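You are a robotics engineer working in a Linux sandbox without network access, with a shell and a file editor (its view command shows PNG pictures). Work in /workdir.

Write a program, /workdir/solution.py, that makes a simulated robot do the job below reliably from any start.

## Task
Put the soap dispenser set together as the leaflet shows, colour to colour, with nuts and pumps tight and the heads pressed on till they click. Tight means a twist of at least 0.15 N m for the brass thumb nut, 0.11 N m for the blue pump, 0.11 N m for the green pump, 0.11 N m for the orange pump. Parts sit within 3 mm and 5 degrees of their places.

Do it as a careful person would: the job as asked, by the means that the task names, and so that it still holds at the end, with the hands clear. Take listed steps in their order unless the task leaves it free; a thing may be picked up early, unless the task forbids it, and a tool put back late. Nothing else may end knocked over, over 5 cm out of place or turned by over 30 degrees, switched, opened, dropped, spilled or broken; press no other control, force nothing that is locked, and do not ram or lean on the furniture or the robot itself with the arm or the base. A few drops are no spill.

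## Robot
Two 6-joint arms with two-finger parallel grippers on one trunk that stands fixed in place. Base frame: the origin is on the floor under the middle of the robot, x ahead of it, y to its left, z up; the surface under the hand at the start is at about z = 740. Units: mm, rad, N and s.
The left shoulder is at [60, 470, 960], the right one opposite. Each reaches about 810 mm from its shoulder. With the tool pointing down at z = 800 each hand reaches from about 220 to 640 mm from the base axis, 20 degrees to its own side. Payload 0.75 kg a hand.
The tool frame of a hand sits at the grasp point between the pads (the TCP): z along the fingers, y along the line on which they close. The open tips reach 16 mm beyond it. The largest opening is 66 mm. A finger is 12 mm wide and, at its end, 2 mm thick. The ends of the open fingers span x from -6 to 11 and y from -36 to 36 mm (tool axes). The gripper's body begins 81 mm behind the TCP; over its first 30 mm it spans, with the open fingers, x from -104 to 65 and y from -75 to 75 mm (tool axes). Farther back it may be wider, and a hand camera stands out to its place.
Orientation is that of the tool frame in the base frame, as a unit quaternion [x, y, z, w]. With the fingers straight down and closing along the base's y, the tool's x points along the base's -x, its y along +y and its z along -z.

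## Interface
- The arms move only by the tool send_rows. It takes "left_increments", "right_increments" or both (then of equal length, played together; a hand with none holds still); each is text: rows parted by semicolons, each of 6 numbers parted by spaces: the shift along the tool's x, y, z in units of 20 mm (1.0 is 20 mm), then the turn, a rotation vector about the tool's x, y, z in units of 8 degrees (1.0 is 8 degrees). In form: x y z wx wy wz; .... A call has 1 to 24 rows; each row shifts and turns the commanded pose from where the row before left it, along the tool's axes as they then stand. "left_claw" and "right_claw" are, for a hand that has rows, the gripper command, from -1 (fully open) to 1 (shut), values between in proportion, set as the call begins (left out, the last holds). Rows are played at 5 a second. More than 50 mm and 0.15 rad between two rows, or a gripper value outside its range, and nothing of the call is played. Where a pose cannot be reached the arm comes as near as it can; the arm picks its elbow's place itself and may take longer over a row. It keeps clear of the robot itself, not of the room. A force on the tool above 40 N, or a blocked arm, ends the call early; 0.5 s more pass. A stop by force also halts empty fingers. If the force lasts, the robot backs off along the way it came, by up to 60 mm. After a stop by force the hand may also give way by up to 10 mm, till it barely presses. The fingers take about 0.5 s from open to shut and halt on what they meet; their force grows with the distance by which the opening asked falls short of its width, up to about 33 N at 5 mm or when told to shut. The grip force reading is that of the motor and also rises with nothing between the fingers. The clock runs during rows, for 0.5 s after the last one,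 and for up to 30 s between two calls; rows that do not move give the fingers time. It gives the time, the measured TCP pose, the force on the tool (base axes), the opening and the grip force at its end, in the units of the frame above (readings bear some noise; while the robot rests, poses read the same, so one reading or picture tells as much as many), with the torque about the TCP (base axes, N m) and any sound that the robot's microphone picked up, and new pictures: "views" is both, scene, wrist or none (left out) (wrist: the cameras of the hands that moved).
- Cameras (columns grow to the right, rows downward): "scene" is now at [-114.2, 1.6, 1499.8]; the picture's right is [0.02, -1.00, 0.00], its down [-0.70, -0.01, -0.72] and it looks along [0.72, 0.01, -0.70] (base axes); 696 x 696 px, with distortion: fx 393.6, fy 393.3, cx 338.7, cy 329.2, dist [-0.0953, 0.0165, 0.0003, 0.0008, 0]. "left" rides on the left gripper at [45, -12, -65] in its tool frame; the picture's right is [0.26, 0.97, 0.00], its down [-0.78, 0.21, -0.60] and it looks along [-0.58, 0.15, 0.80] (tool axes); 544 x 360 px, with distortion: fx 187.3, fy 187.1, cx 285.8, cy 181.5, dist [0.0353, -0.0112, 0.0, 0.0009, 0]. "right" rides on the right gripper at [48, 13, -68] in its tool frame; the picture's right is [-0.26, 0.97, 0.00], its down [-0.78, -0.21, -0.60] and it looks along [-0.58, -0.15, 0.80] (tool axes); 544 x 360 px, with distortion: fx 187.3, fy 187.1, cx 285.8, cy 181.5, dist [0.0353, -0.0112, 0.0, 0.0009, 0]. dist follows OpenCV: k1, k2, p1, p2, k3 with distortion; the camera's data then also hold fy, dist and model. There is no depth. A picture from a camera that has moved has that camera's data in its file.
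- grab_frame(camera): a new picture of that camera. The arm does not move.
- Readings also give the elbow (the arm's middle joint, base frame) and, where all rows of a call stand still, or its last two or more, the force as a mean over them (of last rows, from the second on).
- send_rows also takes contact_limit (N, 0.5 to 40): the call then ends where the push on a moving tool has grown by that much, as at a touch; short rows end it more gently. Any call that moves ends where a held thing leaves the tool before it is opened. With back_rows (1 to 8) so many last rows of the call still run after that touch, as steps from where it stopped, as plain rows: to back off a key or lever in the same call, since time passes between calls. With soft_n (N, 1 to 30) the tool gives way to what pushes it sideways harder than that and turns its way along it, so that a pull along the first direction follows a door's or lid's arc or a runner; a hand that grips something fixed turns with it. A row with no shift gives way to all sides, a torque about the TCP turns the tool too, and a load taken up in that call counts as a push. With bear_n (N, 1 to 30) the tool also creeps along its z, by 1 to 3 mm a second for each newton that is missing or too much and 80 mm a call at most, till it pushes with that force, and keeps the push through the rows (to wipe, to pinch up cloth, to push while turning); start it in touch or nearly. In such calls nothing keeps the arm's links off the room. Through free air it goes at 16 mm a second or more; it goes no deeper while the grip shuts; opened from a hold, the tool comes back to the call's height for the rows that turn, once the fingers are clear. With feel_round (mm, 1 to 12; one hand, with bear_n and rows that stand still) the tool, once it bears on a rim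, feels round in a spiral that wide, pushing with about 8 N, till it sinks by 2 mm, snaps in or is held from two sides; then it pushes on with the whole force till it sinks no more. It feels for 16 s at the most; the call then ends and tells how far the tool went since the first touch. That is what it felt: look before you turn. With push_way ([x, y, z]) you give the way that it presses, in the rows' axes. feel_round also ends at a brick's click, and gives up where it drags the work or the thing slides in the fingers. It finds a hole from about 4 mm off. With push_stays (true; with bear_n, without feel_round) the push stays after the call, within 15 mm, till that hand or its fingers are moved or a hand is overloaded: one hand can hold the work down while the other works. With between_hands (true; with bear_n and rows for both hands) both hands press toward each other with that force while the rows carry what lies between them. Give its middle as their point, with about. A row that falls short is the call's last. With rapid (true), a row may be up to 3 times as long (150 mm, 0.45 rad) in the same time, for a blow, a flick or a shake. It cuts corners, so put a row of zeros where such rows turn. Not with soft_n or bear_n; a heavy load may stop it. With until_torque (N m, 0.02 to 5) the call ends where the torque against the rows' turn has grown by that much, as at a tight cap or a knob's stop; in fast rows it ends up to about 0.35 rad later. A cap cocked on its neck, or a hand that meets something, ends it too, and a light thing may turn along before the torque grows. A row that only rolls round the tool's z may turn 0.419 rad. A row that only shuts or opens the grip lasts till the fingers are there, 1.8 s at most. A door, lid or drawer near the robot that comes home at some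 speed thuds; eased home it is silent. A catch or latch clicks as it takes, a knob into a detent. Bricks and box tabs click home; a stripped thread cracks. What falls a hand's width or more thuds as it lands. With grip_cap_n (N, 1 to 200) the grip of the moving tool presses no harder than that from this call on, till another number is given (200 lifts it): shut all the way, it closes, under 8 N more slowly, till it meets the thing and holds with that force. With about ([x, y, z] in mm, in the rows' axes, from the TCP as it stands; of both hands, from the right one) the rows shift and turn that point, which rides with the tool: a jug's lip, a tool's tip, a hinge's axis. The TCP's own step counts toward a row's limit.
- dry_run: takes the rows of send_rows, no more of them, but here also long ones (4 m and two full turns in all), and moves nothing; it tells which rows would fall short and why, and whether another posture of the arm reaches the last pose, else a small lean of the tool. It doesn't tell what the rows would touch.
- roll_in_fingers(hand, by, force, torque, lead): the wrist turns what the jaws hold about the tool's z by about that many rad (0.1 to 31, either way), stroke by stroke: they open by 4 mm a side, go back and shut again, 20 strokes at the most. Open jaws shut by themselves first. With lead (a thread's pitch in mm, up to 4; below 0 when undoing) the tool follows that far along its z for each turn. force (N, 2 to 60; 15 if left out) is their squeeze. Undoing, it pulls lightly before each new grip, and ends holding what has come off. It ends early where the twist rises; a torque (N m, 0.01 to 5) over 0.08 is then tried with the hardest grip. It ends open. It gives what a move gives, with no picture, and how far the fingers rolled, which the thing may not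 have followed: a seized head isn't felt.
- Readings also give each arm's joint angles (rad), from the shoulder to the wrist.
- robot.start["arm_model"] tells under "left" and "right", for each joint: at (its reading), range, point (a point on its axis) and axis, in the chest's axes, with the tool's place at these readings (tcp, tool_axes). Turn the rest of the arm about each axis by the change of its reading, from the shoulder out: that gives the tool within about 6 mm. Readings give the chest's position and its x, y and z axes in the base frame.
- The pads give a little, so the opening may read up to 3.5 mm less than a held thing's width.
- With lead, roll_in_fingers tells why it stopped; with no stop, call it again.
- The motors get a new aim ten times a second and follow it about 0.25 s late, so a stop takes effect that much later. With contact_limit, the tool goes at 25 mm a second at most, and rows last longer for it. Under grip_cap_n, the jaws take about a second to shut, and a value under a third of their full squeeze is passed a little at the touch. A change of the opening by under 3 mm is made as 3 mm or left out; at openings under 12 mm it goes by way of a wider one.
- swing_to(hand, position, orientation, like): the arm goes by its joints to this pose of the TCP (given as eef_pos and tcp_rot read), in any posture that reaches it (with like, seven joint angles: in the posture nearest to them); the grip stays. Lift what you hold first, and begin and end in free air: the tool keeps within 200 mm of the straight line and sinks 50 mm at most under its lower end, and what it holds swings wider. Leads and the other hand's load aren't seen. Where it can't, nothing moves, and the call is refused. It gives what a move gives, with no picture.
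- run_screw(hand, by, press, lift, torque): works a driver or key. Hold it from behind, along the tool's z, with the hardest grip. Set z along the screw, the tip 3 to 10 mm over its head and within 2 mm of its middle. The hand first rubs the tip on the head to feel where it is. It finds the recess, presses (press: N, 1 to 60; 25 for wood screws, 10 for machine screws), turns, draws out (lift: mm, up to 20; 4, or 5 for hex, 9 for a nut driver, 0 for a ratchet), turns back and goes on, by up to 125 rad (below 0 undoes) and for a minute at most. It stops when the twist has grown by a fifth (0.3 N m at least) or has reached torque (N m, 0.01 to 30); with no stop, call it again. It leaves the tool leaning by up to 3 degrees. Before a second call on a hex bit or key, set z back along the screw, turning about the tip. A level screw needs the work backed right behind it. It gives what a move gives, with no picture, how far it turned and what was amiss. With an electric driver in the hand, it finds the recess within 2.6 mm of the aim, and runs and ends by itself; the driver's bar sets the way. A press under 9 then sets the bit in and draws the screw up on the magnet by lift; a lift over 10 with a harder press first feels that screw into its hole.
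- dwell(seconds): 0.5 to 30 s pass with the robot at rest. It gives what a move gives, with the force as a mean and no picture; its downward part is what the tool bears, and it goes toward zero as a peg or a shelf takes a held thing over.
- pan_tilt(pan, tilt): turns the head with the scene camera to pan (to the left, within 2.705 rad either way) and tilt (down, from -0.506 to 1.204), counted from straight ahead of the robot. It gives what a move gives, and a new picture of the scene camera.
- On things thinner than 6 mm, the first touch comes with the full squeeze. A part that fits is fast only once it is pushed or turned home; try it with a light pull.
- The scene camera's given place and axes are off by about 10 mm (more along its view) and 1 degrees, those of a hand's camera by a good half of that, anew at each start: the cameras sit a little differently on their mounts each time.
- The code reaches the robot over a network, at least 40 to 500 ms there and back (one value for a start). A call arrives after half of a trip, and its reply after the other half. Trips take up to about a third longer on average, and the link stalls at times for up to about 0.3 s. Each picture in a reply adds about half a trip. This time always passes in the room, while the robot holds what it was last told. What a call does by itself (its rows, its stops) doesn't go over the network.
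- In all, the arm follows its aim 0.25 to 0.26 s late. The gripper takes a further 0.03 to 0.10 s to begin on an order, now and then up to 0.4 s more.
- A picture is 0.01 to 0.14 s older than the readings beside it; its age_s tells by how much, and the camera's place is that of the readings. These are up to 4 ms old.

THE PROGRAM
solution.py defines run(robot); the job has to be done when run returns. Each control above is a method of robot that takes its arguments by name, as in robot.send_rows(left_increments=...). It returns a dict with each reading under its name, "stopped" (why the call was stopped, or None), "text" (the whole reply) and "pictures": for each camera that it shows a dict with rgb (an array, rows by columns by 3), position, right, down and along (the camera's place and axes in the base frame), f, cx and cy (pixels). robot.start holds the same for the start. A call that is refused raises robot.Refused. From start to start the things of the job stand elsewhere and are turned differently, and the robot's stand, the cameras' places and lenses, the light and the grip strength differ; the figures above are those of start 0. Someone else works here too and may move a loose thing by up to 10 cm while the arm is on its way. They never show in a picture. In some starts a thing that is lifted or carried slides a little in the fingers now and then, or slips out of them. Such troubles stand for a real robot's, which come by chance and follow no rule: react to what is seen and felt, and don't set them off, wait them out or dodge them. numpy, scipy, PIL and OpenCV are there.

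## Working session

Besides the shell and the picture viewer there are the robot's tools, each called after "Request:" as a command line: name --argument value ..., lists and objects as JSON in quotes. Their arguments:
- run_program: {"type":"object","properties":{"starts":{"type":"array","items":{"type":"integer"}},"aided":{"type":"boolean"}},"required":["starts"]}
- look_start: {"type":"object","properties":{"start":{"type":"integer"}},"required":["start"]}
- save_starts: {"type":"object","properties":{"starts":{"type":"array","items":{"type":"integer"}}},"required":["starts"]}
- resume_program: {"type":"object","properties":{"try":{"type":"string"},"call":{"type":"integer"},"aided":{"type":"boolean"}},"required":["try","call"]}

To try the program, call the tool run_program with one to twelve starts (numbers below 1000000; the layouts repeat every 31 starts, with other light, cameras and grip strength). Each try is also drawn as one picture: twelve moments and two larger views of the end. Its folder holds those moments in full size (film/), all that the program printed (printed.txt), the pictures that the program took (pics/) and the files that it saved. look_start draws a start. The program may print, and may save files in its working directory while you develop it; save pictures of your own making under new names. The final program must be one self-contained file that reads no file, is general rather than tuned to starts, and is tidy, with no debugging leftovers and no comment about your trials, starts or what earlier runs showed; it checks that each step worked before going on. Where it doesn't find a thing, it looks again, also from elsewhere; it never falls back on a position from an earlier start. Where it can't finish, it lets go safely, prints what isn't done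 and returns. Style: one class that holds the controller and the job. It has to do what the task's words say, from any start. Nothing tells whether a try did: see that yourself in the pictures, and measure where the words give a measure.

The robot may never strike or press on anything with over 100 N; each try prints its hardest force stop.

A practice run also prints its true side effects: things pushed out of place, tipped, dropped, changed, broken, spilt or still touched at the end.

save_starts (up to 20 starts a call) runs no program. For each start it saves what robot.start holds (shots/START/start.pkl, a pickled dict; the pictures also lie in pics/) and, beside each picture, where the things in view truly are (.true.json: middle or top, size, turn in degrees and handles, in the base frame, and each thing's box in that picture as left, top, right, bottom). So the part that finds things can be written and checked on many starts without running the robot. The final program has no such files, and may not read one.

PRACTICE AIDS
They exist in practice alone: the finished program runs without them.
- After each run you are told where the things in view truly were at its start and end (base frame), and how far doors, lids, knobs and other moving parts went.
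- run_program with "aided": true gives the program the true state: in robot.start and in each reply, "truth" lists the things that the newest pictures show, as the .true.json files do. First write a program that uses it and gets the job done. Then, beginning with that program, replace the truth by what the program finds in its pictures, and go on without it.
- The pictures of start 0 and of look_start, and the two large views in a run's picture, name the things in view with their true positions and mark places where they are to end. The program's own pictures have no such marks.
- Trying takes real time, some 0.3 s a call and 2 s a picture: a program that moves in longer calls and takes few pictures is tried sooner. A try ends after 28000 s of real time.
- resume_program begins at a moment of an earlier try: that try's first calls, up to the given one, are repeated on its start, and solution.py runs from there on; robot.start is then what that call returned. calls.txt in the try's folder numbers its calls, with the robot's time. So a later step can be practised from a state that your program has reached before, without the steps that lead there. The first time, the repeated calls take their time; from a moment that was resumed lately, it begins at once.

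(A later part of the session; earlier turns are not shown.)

```bash
cd /workdir && ls && wc -l src/*
```

```text
bak
crop.py
dev
mk.py
mk.sh
pics
runs
shots
solution.py
src
start0
t47_2.txt
t47_2b.txt
trace.txt
v
worlds
   281 src/a_geom.py
   140 src/b_shapes.py
   295 src/c_vision.py
   156 src/c_wsearch.py
   443 src/d_plan.py
   270 src/e_motion.py
   203 src/f_survey.py
   460 src/g_handling.py
   271 src/h_job.py
     4 src/z_run.py
  2523 total
```

```bash
cd /workdir && cat src/g_handling*
```

```text
    # ---- taking things up and putting them down

    def refit(self, name, views, spread=None, least=0.35):
        """Fits a thing anew to views from near by; the fit says whether it is seen about where it was thought to be."""
        thing = self.things[name]
        if spread is None and (thing.shape.kind not in RESTING or thing.shape is BAR):
            spread = (4, 4, 0.8, 0.002, 0.002, 0.02)
        T = thing.T
        if name in self.fitted:
            T = self.upright(name)
        elif thing.shape.kind not in RESTING:
            T = pose(rot_z(heading(T)), np.r_[T[:2, 3], TABLE])
        parts = [part for part in self.fitted if name == "stand" and part not in self.lost and SHAPES[part].kind != "head"
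                 and (part in self.fast or SHAPES[part].kind not in THREADS)]
        shape = stand_with(*((part, self.sunk[part]) for part in parts)) if parts else thing.shape
        blockers = self.obstacles(name, *self.lost, *parts)

        def fit_from(start):
            return fit_part(views, shape, start, spread, reaches=(9, 6, 4, 3, 2), blockers=blockers)

        fit = fit_from(T)
        if name == "stand" and 0.1 < fit.share < 0.5:
            rivals = [fit_from(nudged(T, np.r_[way, 0, 0, turn])) for way in ring(8, 8, 0, sides=6) for turn in (0.025, -0.025)]
            fit = max([fit] + rivals, key=lambda rival: rival.share + 0.12 * (rival is fit))
        fit.seen = fit.share > least
        if fit.seen:
            self.place(name, fit.T)
        return fit

    def upright(self, name):
        """The pose of a fitted part, level and at the height that its seat gives it."""
        T = self.things[name].T
        return pose(rot_z(heading(T)), np.r_[T[:2, 3], self.seat_of(name)[2, 3] - self.sunk[name]])

    def glimpse(self, name, views):
        """Refits a thing, and first the stand if it is fitted to that."""
        if name not in self.fitted:
            return self.refit(name, views)
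        stand, fit = self.refit("stand", views), self.refit(name, views, (2, 2, 2, 0.01, 0.01, 0.1))
        fit.absent = stand.absent
        return fit

    def sight(self, name, views):
        """Refits a thing that has to be there.

        The stand may be hidden once it has been looked for; a part that has stirred may have toppled.
        """
        fit = self.glimpse(name, views)
        if name in ["stand"] + self.fitted:
            there = fit.seen or ("stand" in self.searched and not fit.absent)
        else:
            stirred = name in ORDER and (fit.share < 0.55 or np.linalg.norm(fit.x[:3]) > 6)
            there = fit.seen and not (stirred and name not in self.searched)
        if not there:
            self.lost.update([name] + ["stand"] * (name in self.fitted))
            raise Setback(f"the {name} isn't as it was")

    def peek(self, hand, name, view):
        """A view from a little aside, where the held part hides less of a thing."""
        thing, T = self.things[name], self.target(hand)

        def shown(way):
            moved = Record(**{**vars(view), "T": shifted(view.T, way)})
            return len(outline(moved, thing.shape, thing.T, self.obstacles(name))[0]) / (np.linalg.norm(way) + 100)

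        for way in sorted((way for far in (65, 100) for way in ring(far, far, 10, sides=8)), key=shown, reverse=True):
            if way_out(hand, self.arms[hand].goal, self.balls(hand), self.obstacles(), [[way]]):
                self.slide(hand, shifted(T, way), 12)
                view = self.look(hand)
                self.slide(hand, T, 12)
                break
        return view

    def ranked(self, moves):
        """Moves from the best to the worst; those like one that has gone wrong cost more."""
        for move in moves:
            move.cost += 3 * sum(move.hand == bad.hand and np.abs(move.q - bad.q).max() < 0.35 for bad in self.failed)
        return sorted(moves, key=lambda move: move.cost)

    def reach_for(self, name, move):
        """Brings the open hand round a thing, correcting by sight."""
        hand, thing, self.trying = move.hand, self.things[name], move
        self.set_gap(hand, move.opening)
        self.travel(hand, move.entry.q)
        views = [self.look(hand)]
        self.sight(name, views)
        for stop in move.entry.stops[-2::-1]:
            self.slide(hand, thing.T @ inverse(move.T) @ stop, 10)
            views.append(self.look(hand))
            self.sight(name, views)
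        for other, neighbour in self.things.items():
            near = np.linalg.norm(apply(neighbour.T, neighbour.shape.corners) - thing.T[:3, 3], axis=1).min() < 110
            if near and other not in (name, "leaflet", *self.fitted) and name not in self.fitted:
                self.refit(other, views, least=0.5)
        way = straight(self.target(hand), thing.T @ move.grasp, 8)
        if clearance(hand_balls(move.opening), np.array(way), self.obstacles()).min() < 0.3:
            raise Setback(f"there is no room to take the {name} that way")
        self.follow(hand, way)
        self.settle(hand)

    def take(self, name, move):
        """Grips a thing and measures how it sits in the fingers."""
        hand, arm, thing = move.hand, self.arms[move.hand], self.things[name]
        self.reach_for(name, move)
        self.set_gap(hand, 0, grip_cap_n=FULL_GRIP)
        arm.held, arm.grip = name, inverse(self.tool(hand)) @ thing.T
        arm.grip[1, 3] -= apply(arm.grip, apply(move.grasp, PAD))[1]
        arm.hold = Record(move=move, grip=arm.grip, swell=None, unseen=0)
        return self.look(hand)

    def pick_up(self, name, move):
        self.take(name, move)
        self.withdraw(move.hand)
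        self.look_at_hold(move.hand, self.arms[move.hand].grip)

    def let_go(self, hand):
        """Takes the strain off the arm and opens the fingers."""
        arm = self.arms[hand]
        self.place(arm.held, self.tool(hand) @ arm.grip)
        arm.held = None
        self.play(hand, [self.joints(hand)] * 2, push=NO_PUSH)
        self.set_gap(hand, arm.hold.move.opening)

    def give_up_hold(self, hand):
        """Marks a hold as unfit for seating, so that the part is taken anew; False if that was tried often enough."""
        move = self.arms[hand].hold.move
        if not move.fits or len(self.failed) > 3:
            return False
        move.fits = False
        self.failed.append(move)
        return True

    def look_at_hold(self, hand, grip):
        """A new view; it is a setback if the held part has slipped far from a grip, or its hold can't be trusted."""
        view, arm = self.look(hand), self.arms[hand]
        slid = np.linalg.norm(apply(arm.grip @ arm.hold.move.grasp, PAD) - PAD)
        if (arm.hold.unseen > 1 or slid > 7.5) and self.give_up_hold(hand):
            raise Setback(f"the {arm.held} isn't held well enough")
        slip = to_vector(pose(None, -PAD) @ arm.grip @ inverse(grip) @ pose(None, PAD))
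        if np.linalg.norm(slip[:3]) > 7 or np.linalg.norm(slip[3:]) > 0.2:
            raise Setback(f"the {arm.held} has slipped in the fingers")
        return view

    def hold_table(self, hand, grip):
        """A grip of the held part, as a table of grasps."""
        arm = self.arms[hand]
        row = Record(**{**vars(arm.hold.move), "pose": inverse(grip), "cost": 0})
        return table_of(self.things[arm.held].shape.kind, [row])

    def stopover(self, hand, later=None):
        """The best way to lay the held part down, to be taken up anew or later on.

        A pump that is held by its tube droops, and is righted by the table.
        """
        arm = self.arms[hand]
        thing, things, taken = self.things[arm.held], self.obstacles(), arm.hold.move
        hold = self.hold_table(hand, inverse(taken.grasp) if taken.width < 5 else arm.grip)
        if thing.shape is BAR:
            places = [(0, self.homes[arm.held])]
        else:
            places = free_places(thing.shape, taken.T, things + (later or []), self.area)
        fittings = fitting_costs(thing.shape, self.goals(arm.held), later or things)
        stops = stopovers(thing.shape, places, [(hand, hold, 0)], fittings, later or things)
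        return first_free(self.ranked(put_moves(hand, hold, stops, things, 40, DETOUR)), thing.shape, things)

    def lay_down(self, hand, move):
        """Lays the held part down; with no move for it, back where it was taken from."""
        arm = self.arms[hand]
        move = self.trying = move or arm.hold.move
        name, thing, grip = arm.held, self.things[arm.held], arm.grip
        self.travel(hand, move.lift.q)
        self.look_at_hold(hand, grip)
        tool = move.T @ move.grasp
        floor, lowest = (apply(T, thing.shape.corners)[:, 2].min() for T in (move.T, tool @ arm.grip))
        with suppress(Setback):
            for stop in move.lift.stops[-2::-1]:
                self.slide(hand, stop, 10)
            self.slide(hand, shifted(tool, (np.clip(max(floor, TABLE) - lowest, -5, 8) - 1.5) * UP), 6)
        if np.linalg.norm((self.tool(hand) - tool)[:3, 3]) > 25:
            raise Setback(f"the {name} can't be laid down there")
        self.let_go(hand)
        thing.T = move.T
        self.lost.add(name)
        self.withdraw(hand)
        self.search(name)

    # ---- fitting the parts

    def support_of(self, name):
        colour, kind = name.split()
        return {"pump": colour + " bottle", "head": colour + " pump"}.get(kind, "stand")

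    def seat_of(self, name):
        """Where a part sits before it is tightened or pressed; pumps and heads go by what bears them."""
        seat = self.things["stand"].T @ pose(None, (0, *SEATS[name]))
        support = self.support_of(name)
        if support in self.fitted:
            bearer = self.things[support]
            seat[:2, 3] = apply(bearer.T, (0, 0, bearer.shape.high[2]))[:2]
        return seat

    def goals(self, name):
        """The poses in which a part may be seated, each with a cost. A head can be turned to the front afterwards."""
        seat = self.seat_of(name)
        if SHAPES[name].kind != "head":
            return [(0, seat)]
        return [(abs(turn) / 150 + 1.5 * (turn != 0), seat @ pose(rot_z(np.radians(180 + turn)))) for turn in range(-180, 180, 30)]

    def fitting(self, hand):
        """The best way to bring the held part down onto its seat."""
        name = self.arms[hand].held
        hold, lift = self.hold_table(hand, self.arms[hand].grip), LIFT[SHAPES[name].kind]
        for move in self.ranked(put_moves(hand, hold, self.goals(name), self.obstacles(), lift, hold.fitting)):
            tool = forward(hand, move.q)
            move.rise = joint_path(hand, straight(tool, shifted(tool, (lift + 10) * UP), 15), move.q)
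            if move.rise:
                return move
        return None

    def seated(self, hand):
        """The tool's pose with the held part on its seat."""
        arm = self.arms[hand]
        return self.seat_of(arm.held) @ arm.hold.on_seat @ inverse(arm.grip)

    def off_seat(self, hand):
        """How far the held part is from its seat."""
        return ((self.tool(hand) - self.seated(hand)) @ self.arms[hand].grip)[:3, 3]

    def peck(self, hand, goal, mouth, stir):
        """Lifts the tool, lowers it toward a goal, stirs, and lowers it on."""
        start, above, below = self.target(hand), shifted(goal, mouth.hover * UP), shifted(goal, mouth.lower * UP)
        stops = [start, shifted(start, max(above[2, 3] - start[2, 3], 0) * UP), above, shifted(goal, mouth.upper * UP)]
        poses = [T for a, b, step in zip(stops, stops[1:], (6, 8, 3)) for T in straight(a, b, step)]
        pushes = [0] * len(poses)
        for a in np.arange(1, 8 * stir.rounds + 1) * np.pi / 4:
            level, width = between(stops[-1], below, a / (2 * np.pi * stir.rounds)), min(a / (9 * stir.rounds - 7.5), 1)
            poses.append(shifted(turned_about(level, apply(goal, PAD), width * stir.turn * np.sin(2 * a)),
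                                 width * stir.radius * np.array([np.cos(a), np.sin(a), 0])))
            pushes.append(stir.push)
        poses += [below] * 2 if stir.shove else straight(below, shifted(below, -3 * UP), 3)
        pushes += [stir.shove] * (len(poses) - len(pushes))
        self.follow(hand, poses, push=np.outer(pushes, [0, 0, -1, 0, 0, 0]))

    def hover(self, hand, height):
        """Holds the part over its seat and looks at both."""
        arm = self.arms[hand]
        self.slide(hand, shifted(self.seated(hand), height * UP), 8, push=NO_PUSH)
        arm.hold.views = arm.hold.views[-2:] + [self.look_at_hold(hand, arm.hold.planned)]
        self.glimpse(self.support_of(arm.held), arm.hold.views)

    def lower_tube(self, hand):
        """Feels for the neck with a pump's tube, which is only in it if nothing stops it or holds it aside."""
        top, across = max(TUBE_LEVELS), self.target(hand)[:3, 1] * [1, 1, 0]
        for count, (ahead, aside) in enumerate(TUBE_TRIALS):
            if count % 3 == 0:
                self.hover(hand, top)
            trial = ahead * np.cross(across, UP) + aside * across
            for height, share in TUBE_LEVELS.items():
                aim = height * UP + share * trial
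                self.slide(hand, shifted(self.seated(hand), aim), 5)
                miss = self.off_seat(hand) - aim
                if height < top and (miss[2] > 4.5 or np.linalg.norm(miss) > 6):
                    self.slide(hand, shifted(self.seated(hand), trial + top * UP), 8)
                    break
            else:
                return
        raise Setback("the tube doesn't find the neck")

    def enter(self, hand):
        """Feels for the mouth that the held part has to pass, along a widening spiral, and sets the part home."""
        arm = self.arms[hand]
        kind = SHAPES[arm.held].kind
        mouth, stir = MOUTHS[kind], STIRS[kind]
        hover, upper, _, entered = mouth
        for count in range(15):
            if count % 4 == 0:
                self.hover(hand, hover)
            if count % 4 == 0 and kind in RIMS:
                aside, top = RIMS[kind]
                goal = self.seated(hand)
                self.peck(hand, shifted(goal, aside * (-1) ** (count // 4) * goal[:3, 1]), mouth, stir._replace(rounds=0))
                arm.hold.on_seat[2, 3] = np.clip(arm.hold.on_seat[2, 3] + self.off_seat(hand)[2] - top, -3.5, 4.5)
            way = np.array([np.cos(2.4 * count), np.sin(2.4 * count), 0])
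            self.peck(hand, shifted(self.seated(hand), stir.apart * np.sqrt(count) * way), mouth, stir)
            if entered < self.off_seat(hand)[2] < min(upper, entered + 7) and not stir.shove:
                self.slide(hand, shifted(self.seated(hand), self.off_seat(hand) * [1, 1, 0] + (entered - 5) * UP), 4)
            if self.off_seat(hand)[2] < entered:
                break
        else:
            raise Setback(f"the {arm.held} doesn't go in")
        for _ in range(3):
            self.slide(hand, shifted(self.seated(hand), self.off_seat(hand) * [1, 1, 0] - 2.5 * UP), 4, push=NO_PUSH)
            if self.off_seat(hand)[2] < 2:
                break
            self.peck(hand, self.target(hand), Mouth(0, 0, 0, 0), stir)

    def seat(self, name, move):
        """Sets the held part on its counterpart, by sight and by feel. A head stays in the fingers to be pressed on."""
        hand, arm, kind, self.trying = move.hand, self.arms[move.hand], SHAPES[name].kind, move
        hold, support = arm.hold, self.support_of(name)
        spin = pose(rot_z(heading(inverse(self.seat_of(name)) @ move.T)))
        hold.on_seat, hold.planned = spin.copy(), arm.grip
        self.travel(hand, move.rise[-1])
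        hold.views = [self.look_at_hold(hand, hold.planned)]
        if kind == "bar" or not self.glimpse(support, hold.views).seen:
            hold.views.append(self.peek(hand, support, hold.views[0]))
            self.sight(support, hold.views)
        try:
            if kind == "pump":
                self.lower_tube(hand)
            self.enter(hand)
        except Setback:
            self.lost.add("stand")
            self.give_up_hold(hand)
            rise = forward(hand, move.rise[-1])[2, 3] - self.target(hand)[2, 3]
            self.slide(hand, shifted(self.target(hand), rise * UP), 8, push=NO_PUSH)
            raise
        self.fitted.append(name)
        self.things[name].T, self.sunk[name] = self.seat_of(name) @ spin, 0.0
        if kind != "head" or move.width != TURNED_WIDTH[kind] or lean(self.tool(hand)) < 115:
            self.let_go(hand)
            self.things[name].T = self.seat_of(name) @ spin
            self.leave(hand, name)

    def sits(self, name, views, least=0.4):
        """Whether a part is seen to sit upright in its place."""
        self.refit("stand", views)
        fit = self.refit(name, views, (2, 2, 4, 0.03, 0.03, 0.1), least)
        off = fit.T[:3, 3] - self.seat_of(name)[:3, 3] + self.sunk[name] * UP
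        highest = max(MOUTHS[SHAPES[name].kind].entered, 5)
        return fit.seen and np.abs(off[:2]).max() < 6 and -8 < off[2] < highest and lean(fit.T) < 6

    def leave(self, hand, name):
        """Draws the open hand back from a fitted part, and checks that it sits right."""
        self.withdraw(hand)
        if not self.sits(name, [self.look(hand)], 0.5):
            self.lost.update((name, "stand"))
            raise Setback(f"the {name} doesn't seem to sit right")
        self.things[name].T = self.upright(name)

    # ---- turning and pressing

    def swing_round(self, hand, axis, angle, step=0.14, **options):
        """Turns the tool about the vertical through a point, and tells how far it got."""
        start = self.target(hand)
        turns = np.linspace(0, angle, int(abs(angle) / step) + 2)[1:]
        self.follow(hand, [turned_about(start, axis, turn) for turn in turns], **options)
        return angle / 2 + wrap(heading(self.target(hand) @ inverse(start)) - angle / 2)

    def best_turn(self, name, angles):
        thing, things = self.things[name], self.obstacles(name)
        move = first_free(self.ranked(turn_moves(thing.shape, thing.T, angles, things)), thing.shape, things, False)
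        if move is None:
            raise Setback(f"no hand can turn the {name}")
        return move

    def tighten(self, name):
        """Runs a nut or pump down with a light grip till it is snug, then turns it firmly till it twice holds the twist."""
        thing, thread = self.things[name], THREADS[SHAPES[name].kind]
        move = self.best_turn(name, [-LONG_STROKE])
        hand, firm = move.hand, thread.firm
        snug, proofs, turned = False, 0, 0.0
        self.reach_for(name, move)
        while turned < 4 * np.pi * thread.travel / thread.pitch + 6 * SHORT_STROKE:
            self.centre_on(name, move)
            self.set_gap(hand, 0, grip_cap_n=firm if snug else thread.light)
            gap = self.gap(hand)
            if gap < move.width - 6:
                self.lost.update((name, "stand"))
                raise Setback(f"the fingers miss the {name}")
            angle = self.swing_round(hand, thing.T[:3, 3], max(move.angle, -SHORT_STROKE) if snug else move.angle,
                                     SHORT_STROKE / 23.5 if snug else 0.14, until_torque=thread.tight if snug else SNUG)
            stopped, turned = bool(self.reading["stopped"]), turned - angle
            self.sunk[name] = min(self.sunk[name] - angle * thread.pitch / (2 * np.pi), thread.travel)
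            far_down = self.sunk[name] > 0.8 * thread.travel
            held = stopped or (far_down and self.gap(hand) < gap - 1.2)
            if snug and not stopped:
                firm = min(1.25 * firm, thread.firmest)
            proofs = proofs + held if snug else 0
            snug = held or (snug and far_down)
            self.set_gap(hand, move.opening)
            if stopped:
                self.swing(hand, self.joints(hand))
            if proofs == 2:
                if self.sunk[name] < thread.travel / 3 and not self.failed:
                    raise Setback(f"the {name} stops too early")
                self.fast.add(name)
                self.sunk[name] = thread.travel
                return self.leave(hand, name)
            self.swing_round(hand, thing.T[:3, 3], -angle)
        raise Setback(f"the {name} doesn't get tight")

    def centre_on(self, name, move):
        """Sets the open hand on a part's axis, a little toward where the stand began, so that it doesn't wander."""
        hand, thing = move.hand, self.things[name]
        self.glimpse(name, [self.look(hand)])
        thing.T = pose(move.T[:3, :3], self.upright(name)[:3, 3])
        home = apply(self.homes["stand"], (0, *SEATS[name])) - thing.T[:3, 3]
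        self.slide(hand, shifted(thing.T @ move.grasp, np.clip(0.25 * home, -2, 2) * [1, 1, 0]), 5)
        self.settle(hand)

    def askew(self, name):
        """The turn that brings a head's spout to the front."""
        return wrap(heading(self.things["stand"].T) + np.pi - heading(self.things[name].T))

    def press_on(self, name):
        """Presses a seated head down till it clicks, in the grip that it came in or in a new one."""
        for _ in range(3):
            if not self.holder_of(name):
                self.take(name, self.best_turn(name, [0.2, -0.2]))
            hand = self.holder_of(name)
            if any(self.press(hand, force) for force in SNAP_FORCES):
                self.fast.add(name)
                self.sunk[name] = SNAP_TRAVEL
            self.swing(hand, self.joints(hand))
            self.let_go(hand)
            self.leave(hand, name)
            if name in self.fast:
                return
        raise Setback(f"the {name} doesn't click")

    def face_front(self, name):
        """Turns a head's spout to the front, and presses it right down, where it can't stand askew.

        The bottle goes along as far as its play in the well lets it. So the last turns take it to the end of that play,
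        and from there to the middle.
        """
        thing = self.things[name]
        for _ in range(7):
            angle = self.askew(name)
            ways = [way + np.sign(way) * 2 * BOTTLE_PLAY for way in (angle, angle - 2 * np.pi * np.sign(angle))]
            move = self.best_turn(name, ways)
            hand = move.hand
            self.take(name, move)
            self.swing_round(hand, thing.T[:3, 3], move.angle)
            self.refit("stand", [self.look(hand)])
            near = abs(self.askew(name)) < 0.3
            if near:
                self.press(hand, HOME_FORCE)
                self.slide(hand, self.tool(hand))
                side = np.sign(self.askew(name))
                for beyond in (-2.5 * side * BOTTLE_PLAY, side * BOTTLE_PLAY, 0):
                    self.swing_round(hand, thing.T[:3, 3], self.askew(name) + beyond, 0.04)
                    self.refit("stand", [self.look(hand)])
            self.let_go(hand)
            self.leave(hand, name)
            if near and abs(self.askew(name)) < np.radians(3):
                return
        raise Setback(f"the {name} doesn't face the front")

    def press(self, hand, force):
        """Presses straight down and eases off again in one move; True if that made a click."""
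        pushes = np.outer([0.2, 0.4, 0.6, 0.7, 0.8, 0.9, 1, 1, 1, 0.8, 0.6, 0.4, 0.2, 0, 0], [0, 0, -force, 0, 0, 0])
        down = joint_path(hand, [shifted(self.tool(hand), -3 * UP)], self.arms[hand].goal)
        try:
            self.play(hand, down * len(pushes), push=pushes)
        except Setback as setback:
            print(setback)
        return "snap" in self.reading["text"]
```

```bash
cd /workdir && cat src/h_job* src/z_run.py && cat mk.py
```

```text
    # ---- the job

    def holder_of(self, name):
        return next((hand for hand, arm in self.arms.items() if arm.held == name), None)

    def best_pick(self, name, later=None):
        thing, things = self.things[name], self.obstacles(name)
        return first_free(self.ranked(pick_moves(thing.shape, thing.T, self.goals(name), things, later, self.area)),
                          thing.shape, things)

    def fetch(self, name, later=None):
        """Gets a part into a hand, unless it is in one."""
        for _ in range(5):
            if self.holder_of(name):
                return self.holder_of(name)
            move = self.best_pick(name, later)
            if move:
                self.pick_up(name, move)
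            else:
                self.make_way(name)
        raise Setback(f"the {name} can't be got at")

    def make_way(self, name):
        """Looks again at a part that the hands can't get at, or else moves the thing that keeps them from it."""
        if name not in self.searched:
            return self.search(name)
        thing = self.things[name]
        costs = {}
        for other in [other for other in ORDER + list(DRAGS) if other != name and other not in self.fitted]:
            room = clearance(part_balls(thing.shape), thing.T[None], [self.things[other]], floor=0, ample=140)[0]
            if room < 140:
                cost = min(pick_cost(thing.shape, thing.T, self.obstacles(name, other)), 50)
                costs[other] = cost + room / 30 + 10 * (other in self.searched)
        for other in sorted(costs, key=costs.get):
            if other in DRAGS:
                move = self.best_drag(other, self.freeing_goals(other, name))
                if move:
                    return self.clear_and_drag(other, move)
            elif costs[other] < 60 and self.best_pick(other, self.obstacles(other)):
                return self.set_aside(other, self.obstacles(other))
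        self.rake(name)

    def rake(self, name):
        """Draws a part out of a tight place with the fingertips."""
        thing, things = self.things[name], self.obstacles(name)
        move = first_free(self.ranked(rake_moves(thing.shape, thing.T, things)), thing.shape, things, False)
        if move is None:
            raise Setback(f"the {name} can't be got at")
        hand = move.hand
        self.reach_for(name, move)
        self.lost.add(name)
        touch = shifted(self.target(hand), -RAKE.hover * UP)
        self.slide(hand, touch, 3, push=[0, 0, -move.push, 0, 0, 0])
        self.slide(hand, shifted(touch, move.way), 5)
        self.slide(hand, shifted(touch, move.way + 2 * RAKE.hover * UP), 6, push=NO_PUSH)
        thing.T = shifted(thing.T, move.way)
        self.withdraw(hand)
        self.search(name)

    def after_drag(self, name, goal, part):
        """A part's pose and the things around it, once a fixture has been dragged to a goal."""
        fixture = self.things[name]
        motion = goal @ inverse(fixture.T)
        after = {key: Record(shape=other.shape, T=motion @ other.T) if key == name or rides_on(fixture, other) else other
                 for key, other in self.things.items()}
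        return after.pop(part).T, list(after.values())

    def clear_and_drag(self, name, move):
        """Drags a fixture out of the way; but first sets aside a part that it would shut in."""
        for part in [part for part in ORDER if part not in self.fitted]:
            thing, (T, later) = self.things[part], self.after_drag(name, move.goal, part)
            if (pick_cost(thing.shape, T, later) > max(pick_cost(thing.shape, thing.T, self.obstacles(part)) + 2, 6)
                    and self.best_pick(part, later)):
                return self.set_aside(part, later)
        self.dragged.setdefault(name, self.things[name].T)
        return self.drag(name, move)

    def freeing_goals(self, name, part):
        """Where to drag a fixture so that a part can be taken, the best place first."""
        fixture, goals = self.things[name], []
        for far in DRAGS[name].distances:
            for goal in drag_goals(fixture, far):
                inside = (self.area[:, :2] @ goal[:2, 3] + self.area[:, 2]).max() < 70
                if inside and sweeps_clear(fixture, goal, self.obstacles(name)):
                    cost = pick_cost(SHAPES[part], *self.after_drag(name, goal, part))
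                    goals.append((cost + far / 50 + 2 * abs(heading(goal @ inverse(fixture.T))), goal))
            if sum(cost < 6 for cost, _ in goals) > 2:
                break
        return [goal for cost, goal in sorted(goals, key=lambda entry: entry[0])[:25] if np.isfinite(cost)]

    def best_drag(self, name, goals):
        """The grasp that drags a fixture to the first of some goals that an arm can bring it to."""
        fixture, things = self.things[name], self.obstacles(name)
        for goal in goals:
            move = first_free(self.ranked(drag_moves(fixture, goal, things)), fixture.shape, things, False)
            if move:
                move.goal = goal
                return move
        return None

    def drag(self, name, move):
        """Drags a fixture over the table, with what lies on it."""
        hand, fixture = move.hand, self.things[name]
        riders = [key for key in ORDER if key not in self.fitted and rides_on(fixture, self.things[key])]
        self.take(name, move)
        start, hold = fixture.T, inverse(fixture.T) @ self.target(hand)
        goal = pose(rot_z(heading(move.goal @ inverse(start))) @ start[:3, :3], np.r_[move.goal[:2, 3], start[2, 3]])
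        self.lost.update([name] + riders)
        self.follow(hand, [T @ hold for T in straight(start, goal, 6)])
        behind = apply(self.target(hand), PAD) - apply(self.tool(hand), PAD)
        self.slide(hand, shifted(self.target(hand), behind * [1, 1, 0]), 4)
        self.let_go(hand)
        for key in riders:
            self.things[key].T = fixture.T @ inverse(start) @ self.things[key].T
        self.withdraw(hand)
        for key in [name] + riders:
            self.search(key)
        self.homes[name] = fixture.T

    def put_back(self, name):
        """Drags a fixture that was in the way back to where it stood, if need be in stages."""
        fixture, home = self.things[name], self.dragged[name]

        def astray(T):
            return max(np.linalg.norm((home - T)[:2, 3]) / DRAGS[name].leeway,
                       abs(wrap(heading(home) - heading(T), np.pi)) / np.radians(18))

        for _ in range(5):
            if astray(fixture.T) < 1:
                return
            goals = [goal for far in DRAGS[name].distances for goal in drag_goals(fixture, far)]
            if fixture.shape is not STAND:
                back = nudged(fixture.T, np.r_[(home - fixture.T)[:2, 3], 0, 0, 0, wrap(heading(home) - heading(fixture.T), np.pi)])
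                goals += [shifted(back, way) for way in [0, *ring(10, 10, 0, sides=8), *ring(22, 22, 0, sides=8)]]
            move = self.best_drag(name, (goal for goal in sorted(goals, key=astray)[:60] if astray(goal) < astray(fixture.T) - 0.25
                                         and sweeps_clear(fixture, goal, self.obstacles(name))))
            if move is None:
                break
            self.drag(name, move)
        raise Setback(f"the {name} can't be put back")

    def set_aside(self, name, later):
        hand = self.fetch(name, later)
        move = self.stopover(hand, later)
        self.lay_down(hand, move)
        if move is None:
            raise Setback(f"there is no place for the {name}")

    def by_its_turn(self, name):
        """The things around a part when its turn comes, with the stand having crept toward it."""
        off = apply(inverse(self.things["stand"].T), self.things[name].T[:3, 3])
        creep = self.things["stand"].T[:3, :3] @ unit(np.r_[off[0], off[1] - np.clip(off[1], -160, 160), 0]) * CREEP
        places = {key: min(self.goals(key), key=lambda goal: goal[0])[1] for key in ORDER[:ORDER.index(name)]}
        places["stand"] = self.things["stand"].T
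        return [Record(shape=other.shape, T=shifted(places[key], creep)) if key in places else other
                for key, other in self.things.items() if key != name]

    def keep_in_reach(self, name):
        """Moves a part that would be hard to get at when its turn comes."""
        thing, later = self.things[name], self.by_its_turn(name)
        now = pick_cost(thing.shape, thing.T, self.obstacles(name))
        if self.holder_of(name) or pick_cost(thing.shape, thing.T, later) > np.clip(now + 3, 8, 12):
            self.set_aside(name, later)

    def fit(self, name):
        """Seats a part, by way of the table where the first grip won't do, and makes it fast.

        An earlier part that has been knocked off its seat comes first.
        """
        for earlier in ORDER[:ORDER.index(name)]:
            if earlier not in self.fitted:
                self.empty_hands(earlier)
                self.fit(earlier)
        for _ in range(5):
            if name in self.fitted:
                break
            hand = self.fetch(name)
            direct = self.fitting(hand)
            detour = None if direct and direct.cost < DETOUR + 5 else self.stopover(hand)
            if direct and (detour is None or direct.cost < detour.cost):
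                self.seat(name, direct)
            else:
                self.lay_down(hand, detour)
                self.failed += [] if detour else [self.trying]
        if name not in self.fitted:
            raise Setback(f"the {name} can't be brought to its place")
        kind = SHAPES[name].kind
        if kind in THREADS and name not in self.fast:
            self.tighten(name)
        if kind == "head" and name not in self.fast:
            self.press_on(name)
        if kind == "head":
            self.face_front(name)
        self.done.add(name)

    def free_hands(self):
        """Notes what isn't held any more, lets go of what is fixed, and draws the hands back from it."""
        for hand, arm in self.arms.items():
            if np.abs(arm.goal - PARKED).max() < 0.1 and not arm.held:
                continue
            self.play(hand, [self.joints(hand)] * 3, push=NO_PUSH)
            if arm.held:
                self.place(arm.held, self.tool(hand) @ arm.grip)
                if self.is_empty(hand):
                    self.lost.add(arm.held)
                    arm.held = None
                elif arm.held in self.fitted or arm.held not in ORDER:
                    self.let_go(hand)
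            if not arm.held and self.gap(hand) < 32:
                self.set_gap(hand, self.gap(hand) + SLACK)
            self.swing(hand, self.joints(hand))
            if clearance(self.balls(hand), self.target(hand)[None], self.obstacles())[0] < 15:
                self.withdraw(hand)

    def empty_hands(self, kept=None):
        for hand, arm in self.arms.items():
            if arm.held not in (None, kept):
                self.lay_down(hand, self.stopover(hand))

    def recover(self, subject=None):
        """After a setback: gets the hands clear, looks for what has got away, and puts down all but the step's subject."""
        self.free_hands()
        if "neck bar" in self.lost:
            self.lost.update(["stand"] + self.fitted)
        for name in sorted(self.lost, key=list(SHAPES).index):
            self.search(name)
        self.empty_hands(subject)

    def attempt(self, step, *arguments):
        """Runs a step, and after a setback again."""
        self.failed, self.searched = [], set()
        for count in range(8):
            self.trying = None
            try:
                if count:
                    self.recover(*arguments)
                return step(*arguments)
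            except (Setback, ValueError, self.robot.Refused) as setback:
                print(setback)
                reason = str(setback)
                self.failed += [self.trying] if self.trying else []
        raise Setback(reason)

    def assemble(self):
        self.attempt(self.survey)
        for name in ORDER[4:]:
            self.attempt(self.keep_in_reach, name)
        for name in ORDER:
            self.attempt(self.fit, name)

    def rest_arms(self):
        self.empty_hands()
        for hand in HANDS:
            self.park(hand)

    def work(self):
        """Does the job; where it can't, it leaves all in a safe state and says what is left."""
        left = []
        try:
            self.assemble()
        except Setback as setback:
            left.append(f"{setback}; not fitted: " + ", ".join(name for name in ORDER if name not in self.done))
            self.lost.clear()
            with suppress(Setback):
                self.free_hands()
        for step in [(self.rest_arms,)] + [(self.put_back, name) for name in self.dragged] + [(self.rest_arms,)]:
            try:
                self.attempt(*step)
            except Setback as setback:
                left.append(str(setback))
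        print("Not done: " + "; ".join(left) if left else "The set is put together.")


def run(robot):
    Assembler(robot).work()
#!/usr/bin/env python3
"""mk.py [KEY=val ...] [from=RUN:tagpart] : builds the traced solution.py;  mk.py final : the plain one"""
import sys,glob,base64,zlib,re
src=''.join(open(f).read() for f in sorted(glob.glob('/workdir/src/[a-y]_*.py')))
if sys.argv[1:]==['final']: open('/workdir/solution.py','w').write(src+open('/workdir/src/z_run.py').read()); sys.exit()
head='\n'; tail=''
for a in sys.argv[1:]:
    k,v=a.split('=',1)
    if k=='from':
        run,tag=v.split(':'); d=glob.glob('/workdir/runs/'+run+'*')[0]; f=sorted(glob.glob(d+'/state_*'+tag+'*.pkl'))[0]; t=float(f.split('state_')[1].split('_')[0])
        calls=[l.split() for l in open(d+'/calls.txt')]; n=[c[0] for c in calls if c[0].isdigit() and abs(float(c[1])-t)<.11]
        print('resume',d.split('/')[-1],'call',n,f.split('/')[-1]); head+='STATE=%r\n'%base64.b64encode(zlib.compress(open(f,'rb').read()))
    elif k=='with': tail+=open(v).read()
    else: head+='%s=%s\n'%(k,v)
open('/workdir/solution.py','w').write(src+head+open('/workdir/dev/trace.py').read()+tail)
```

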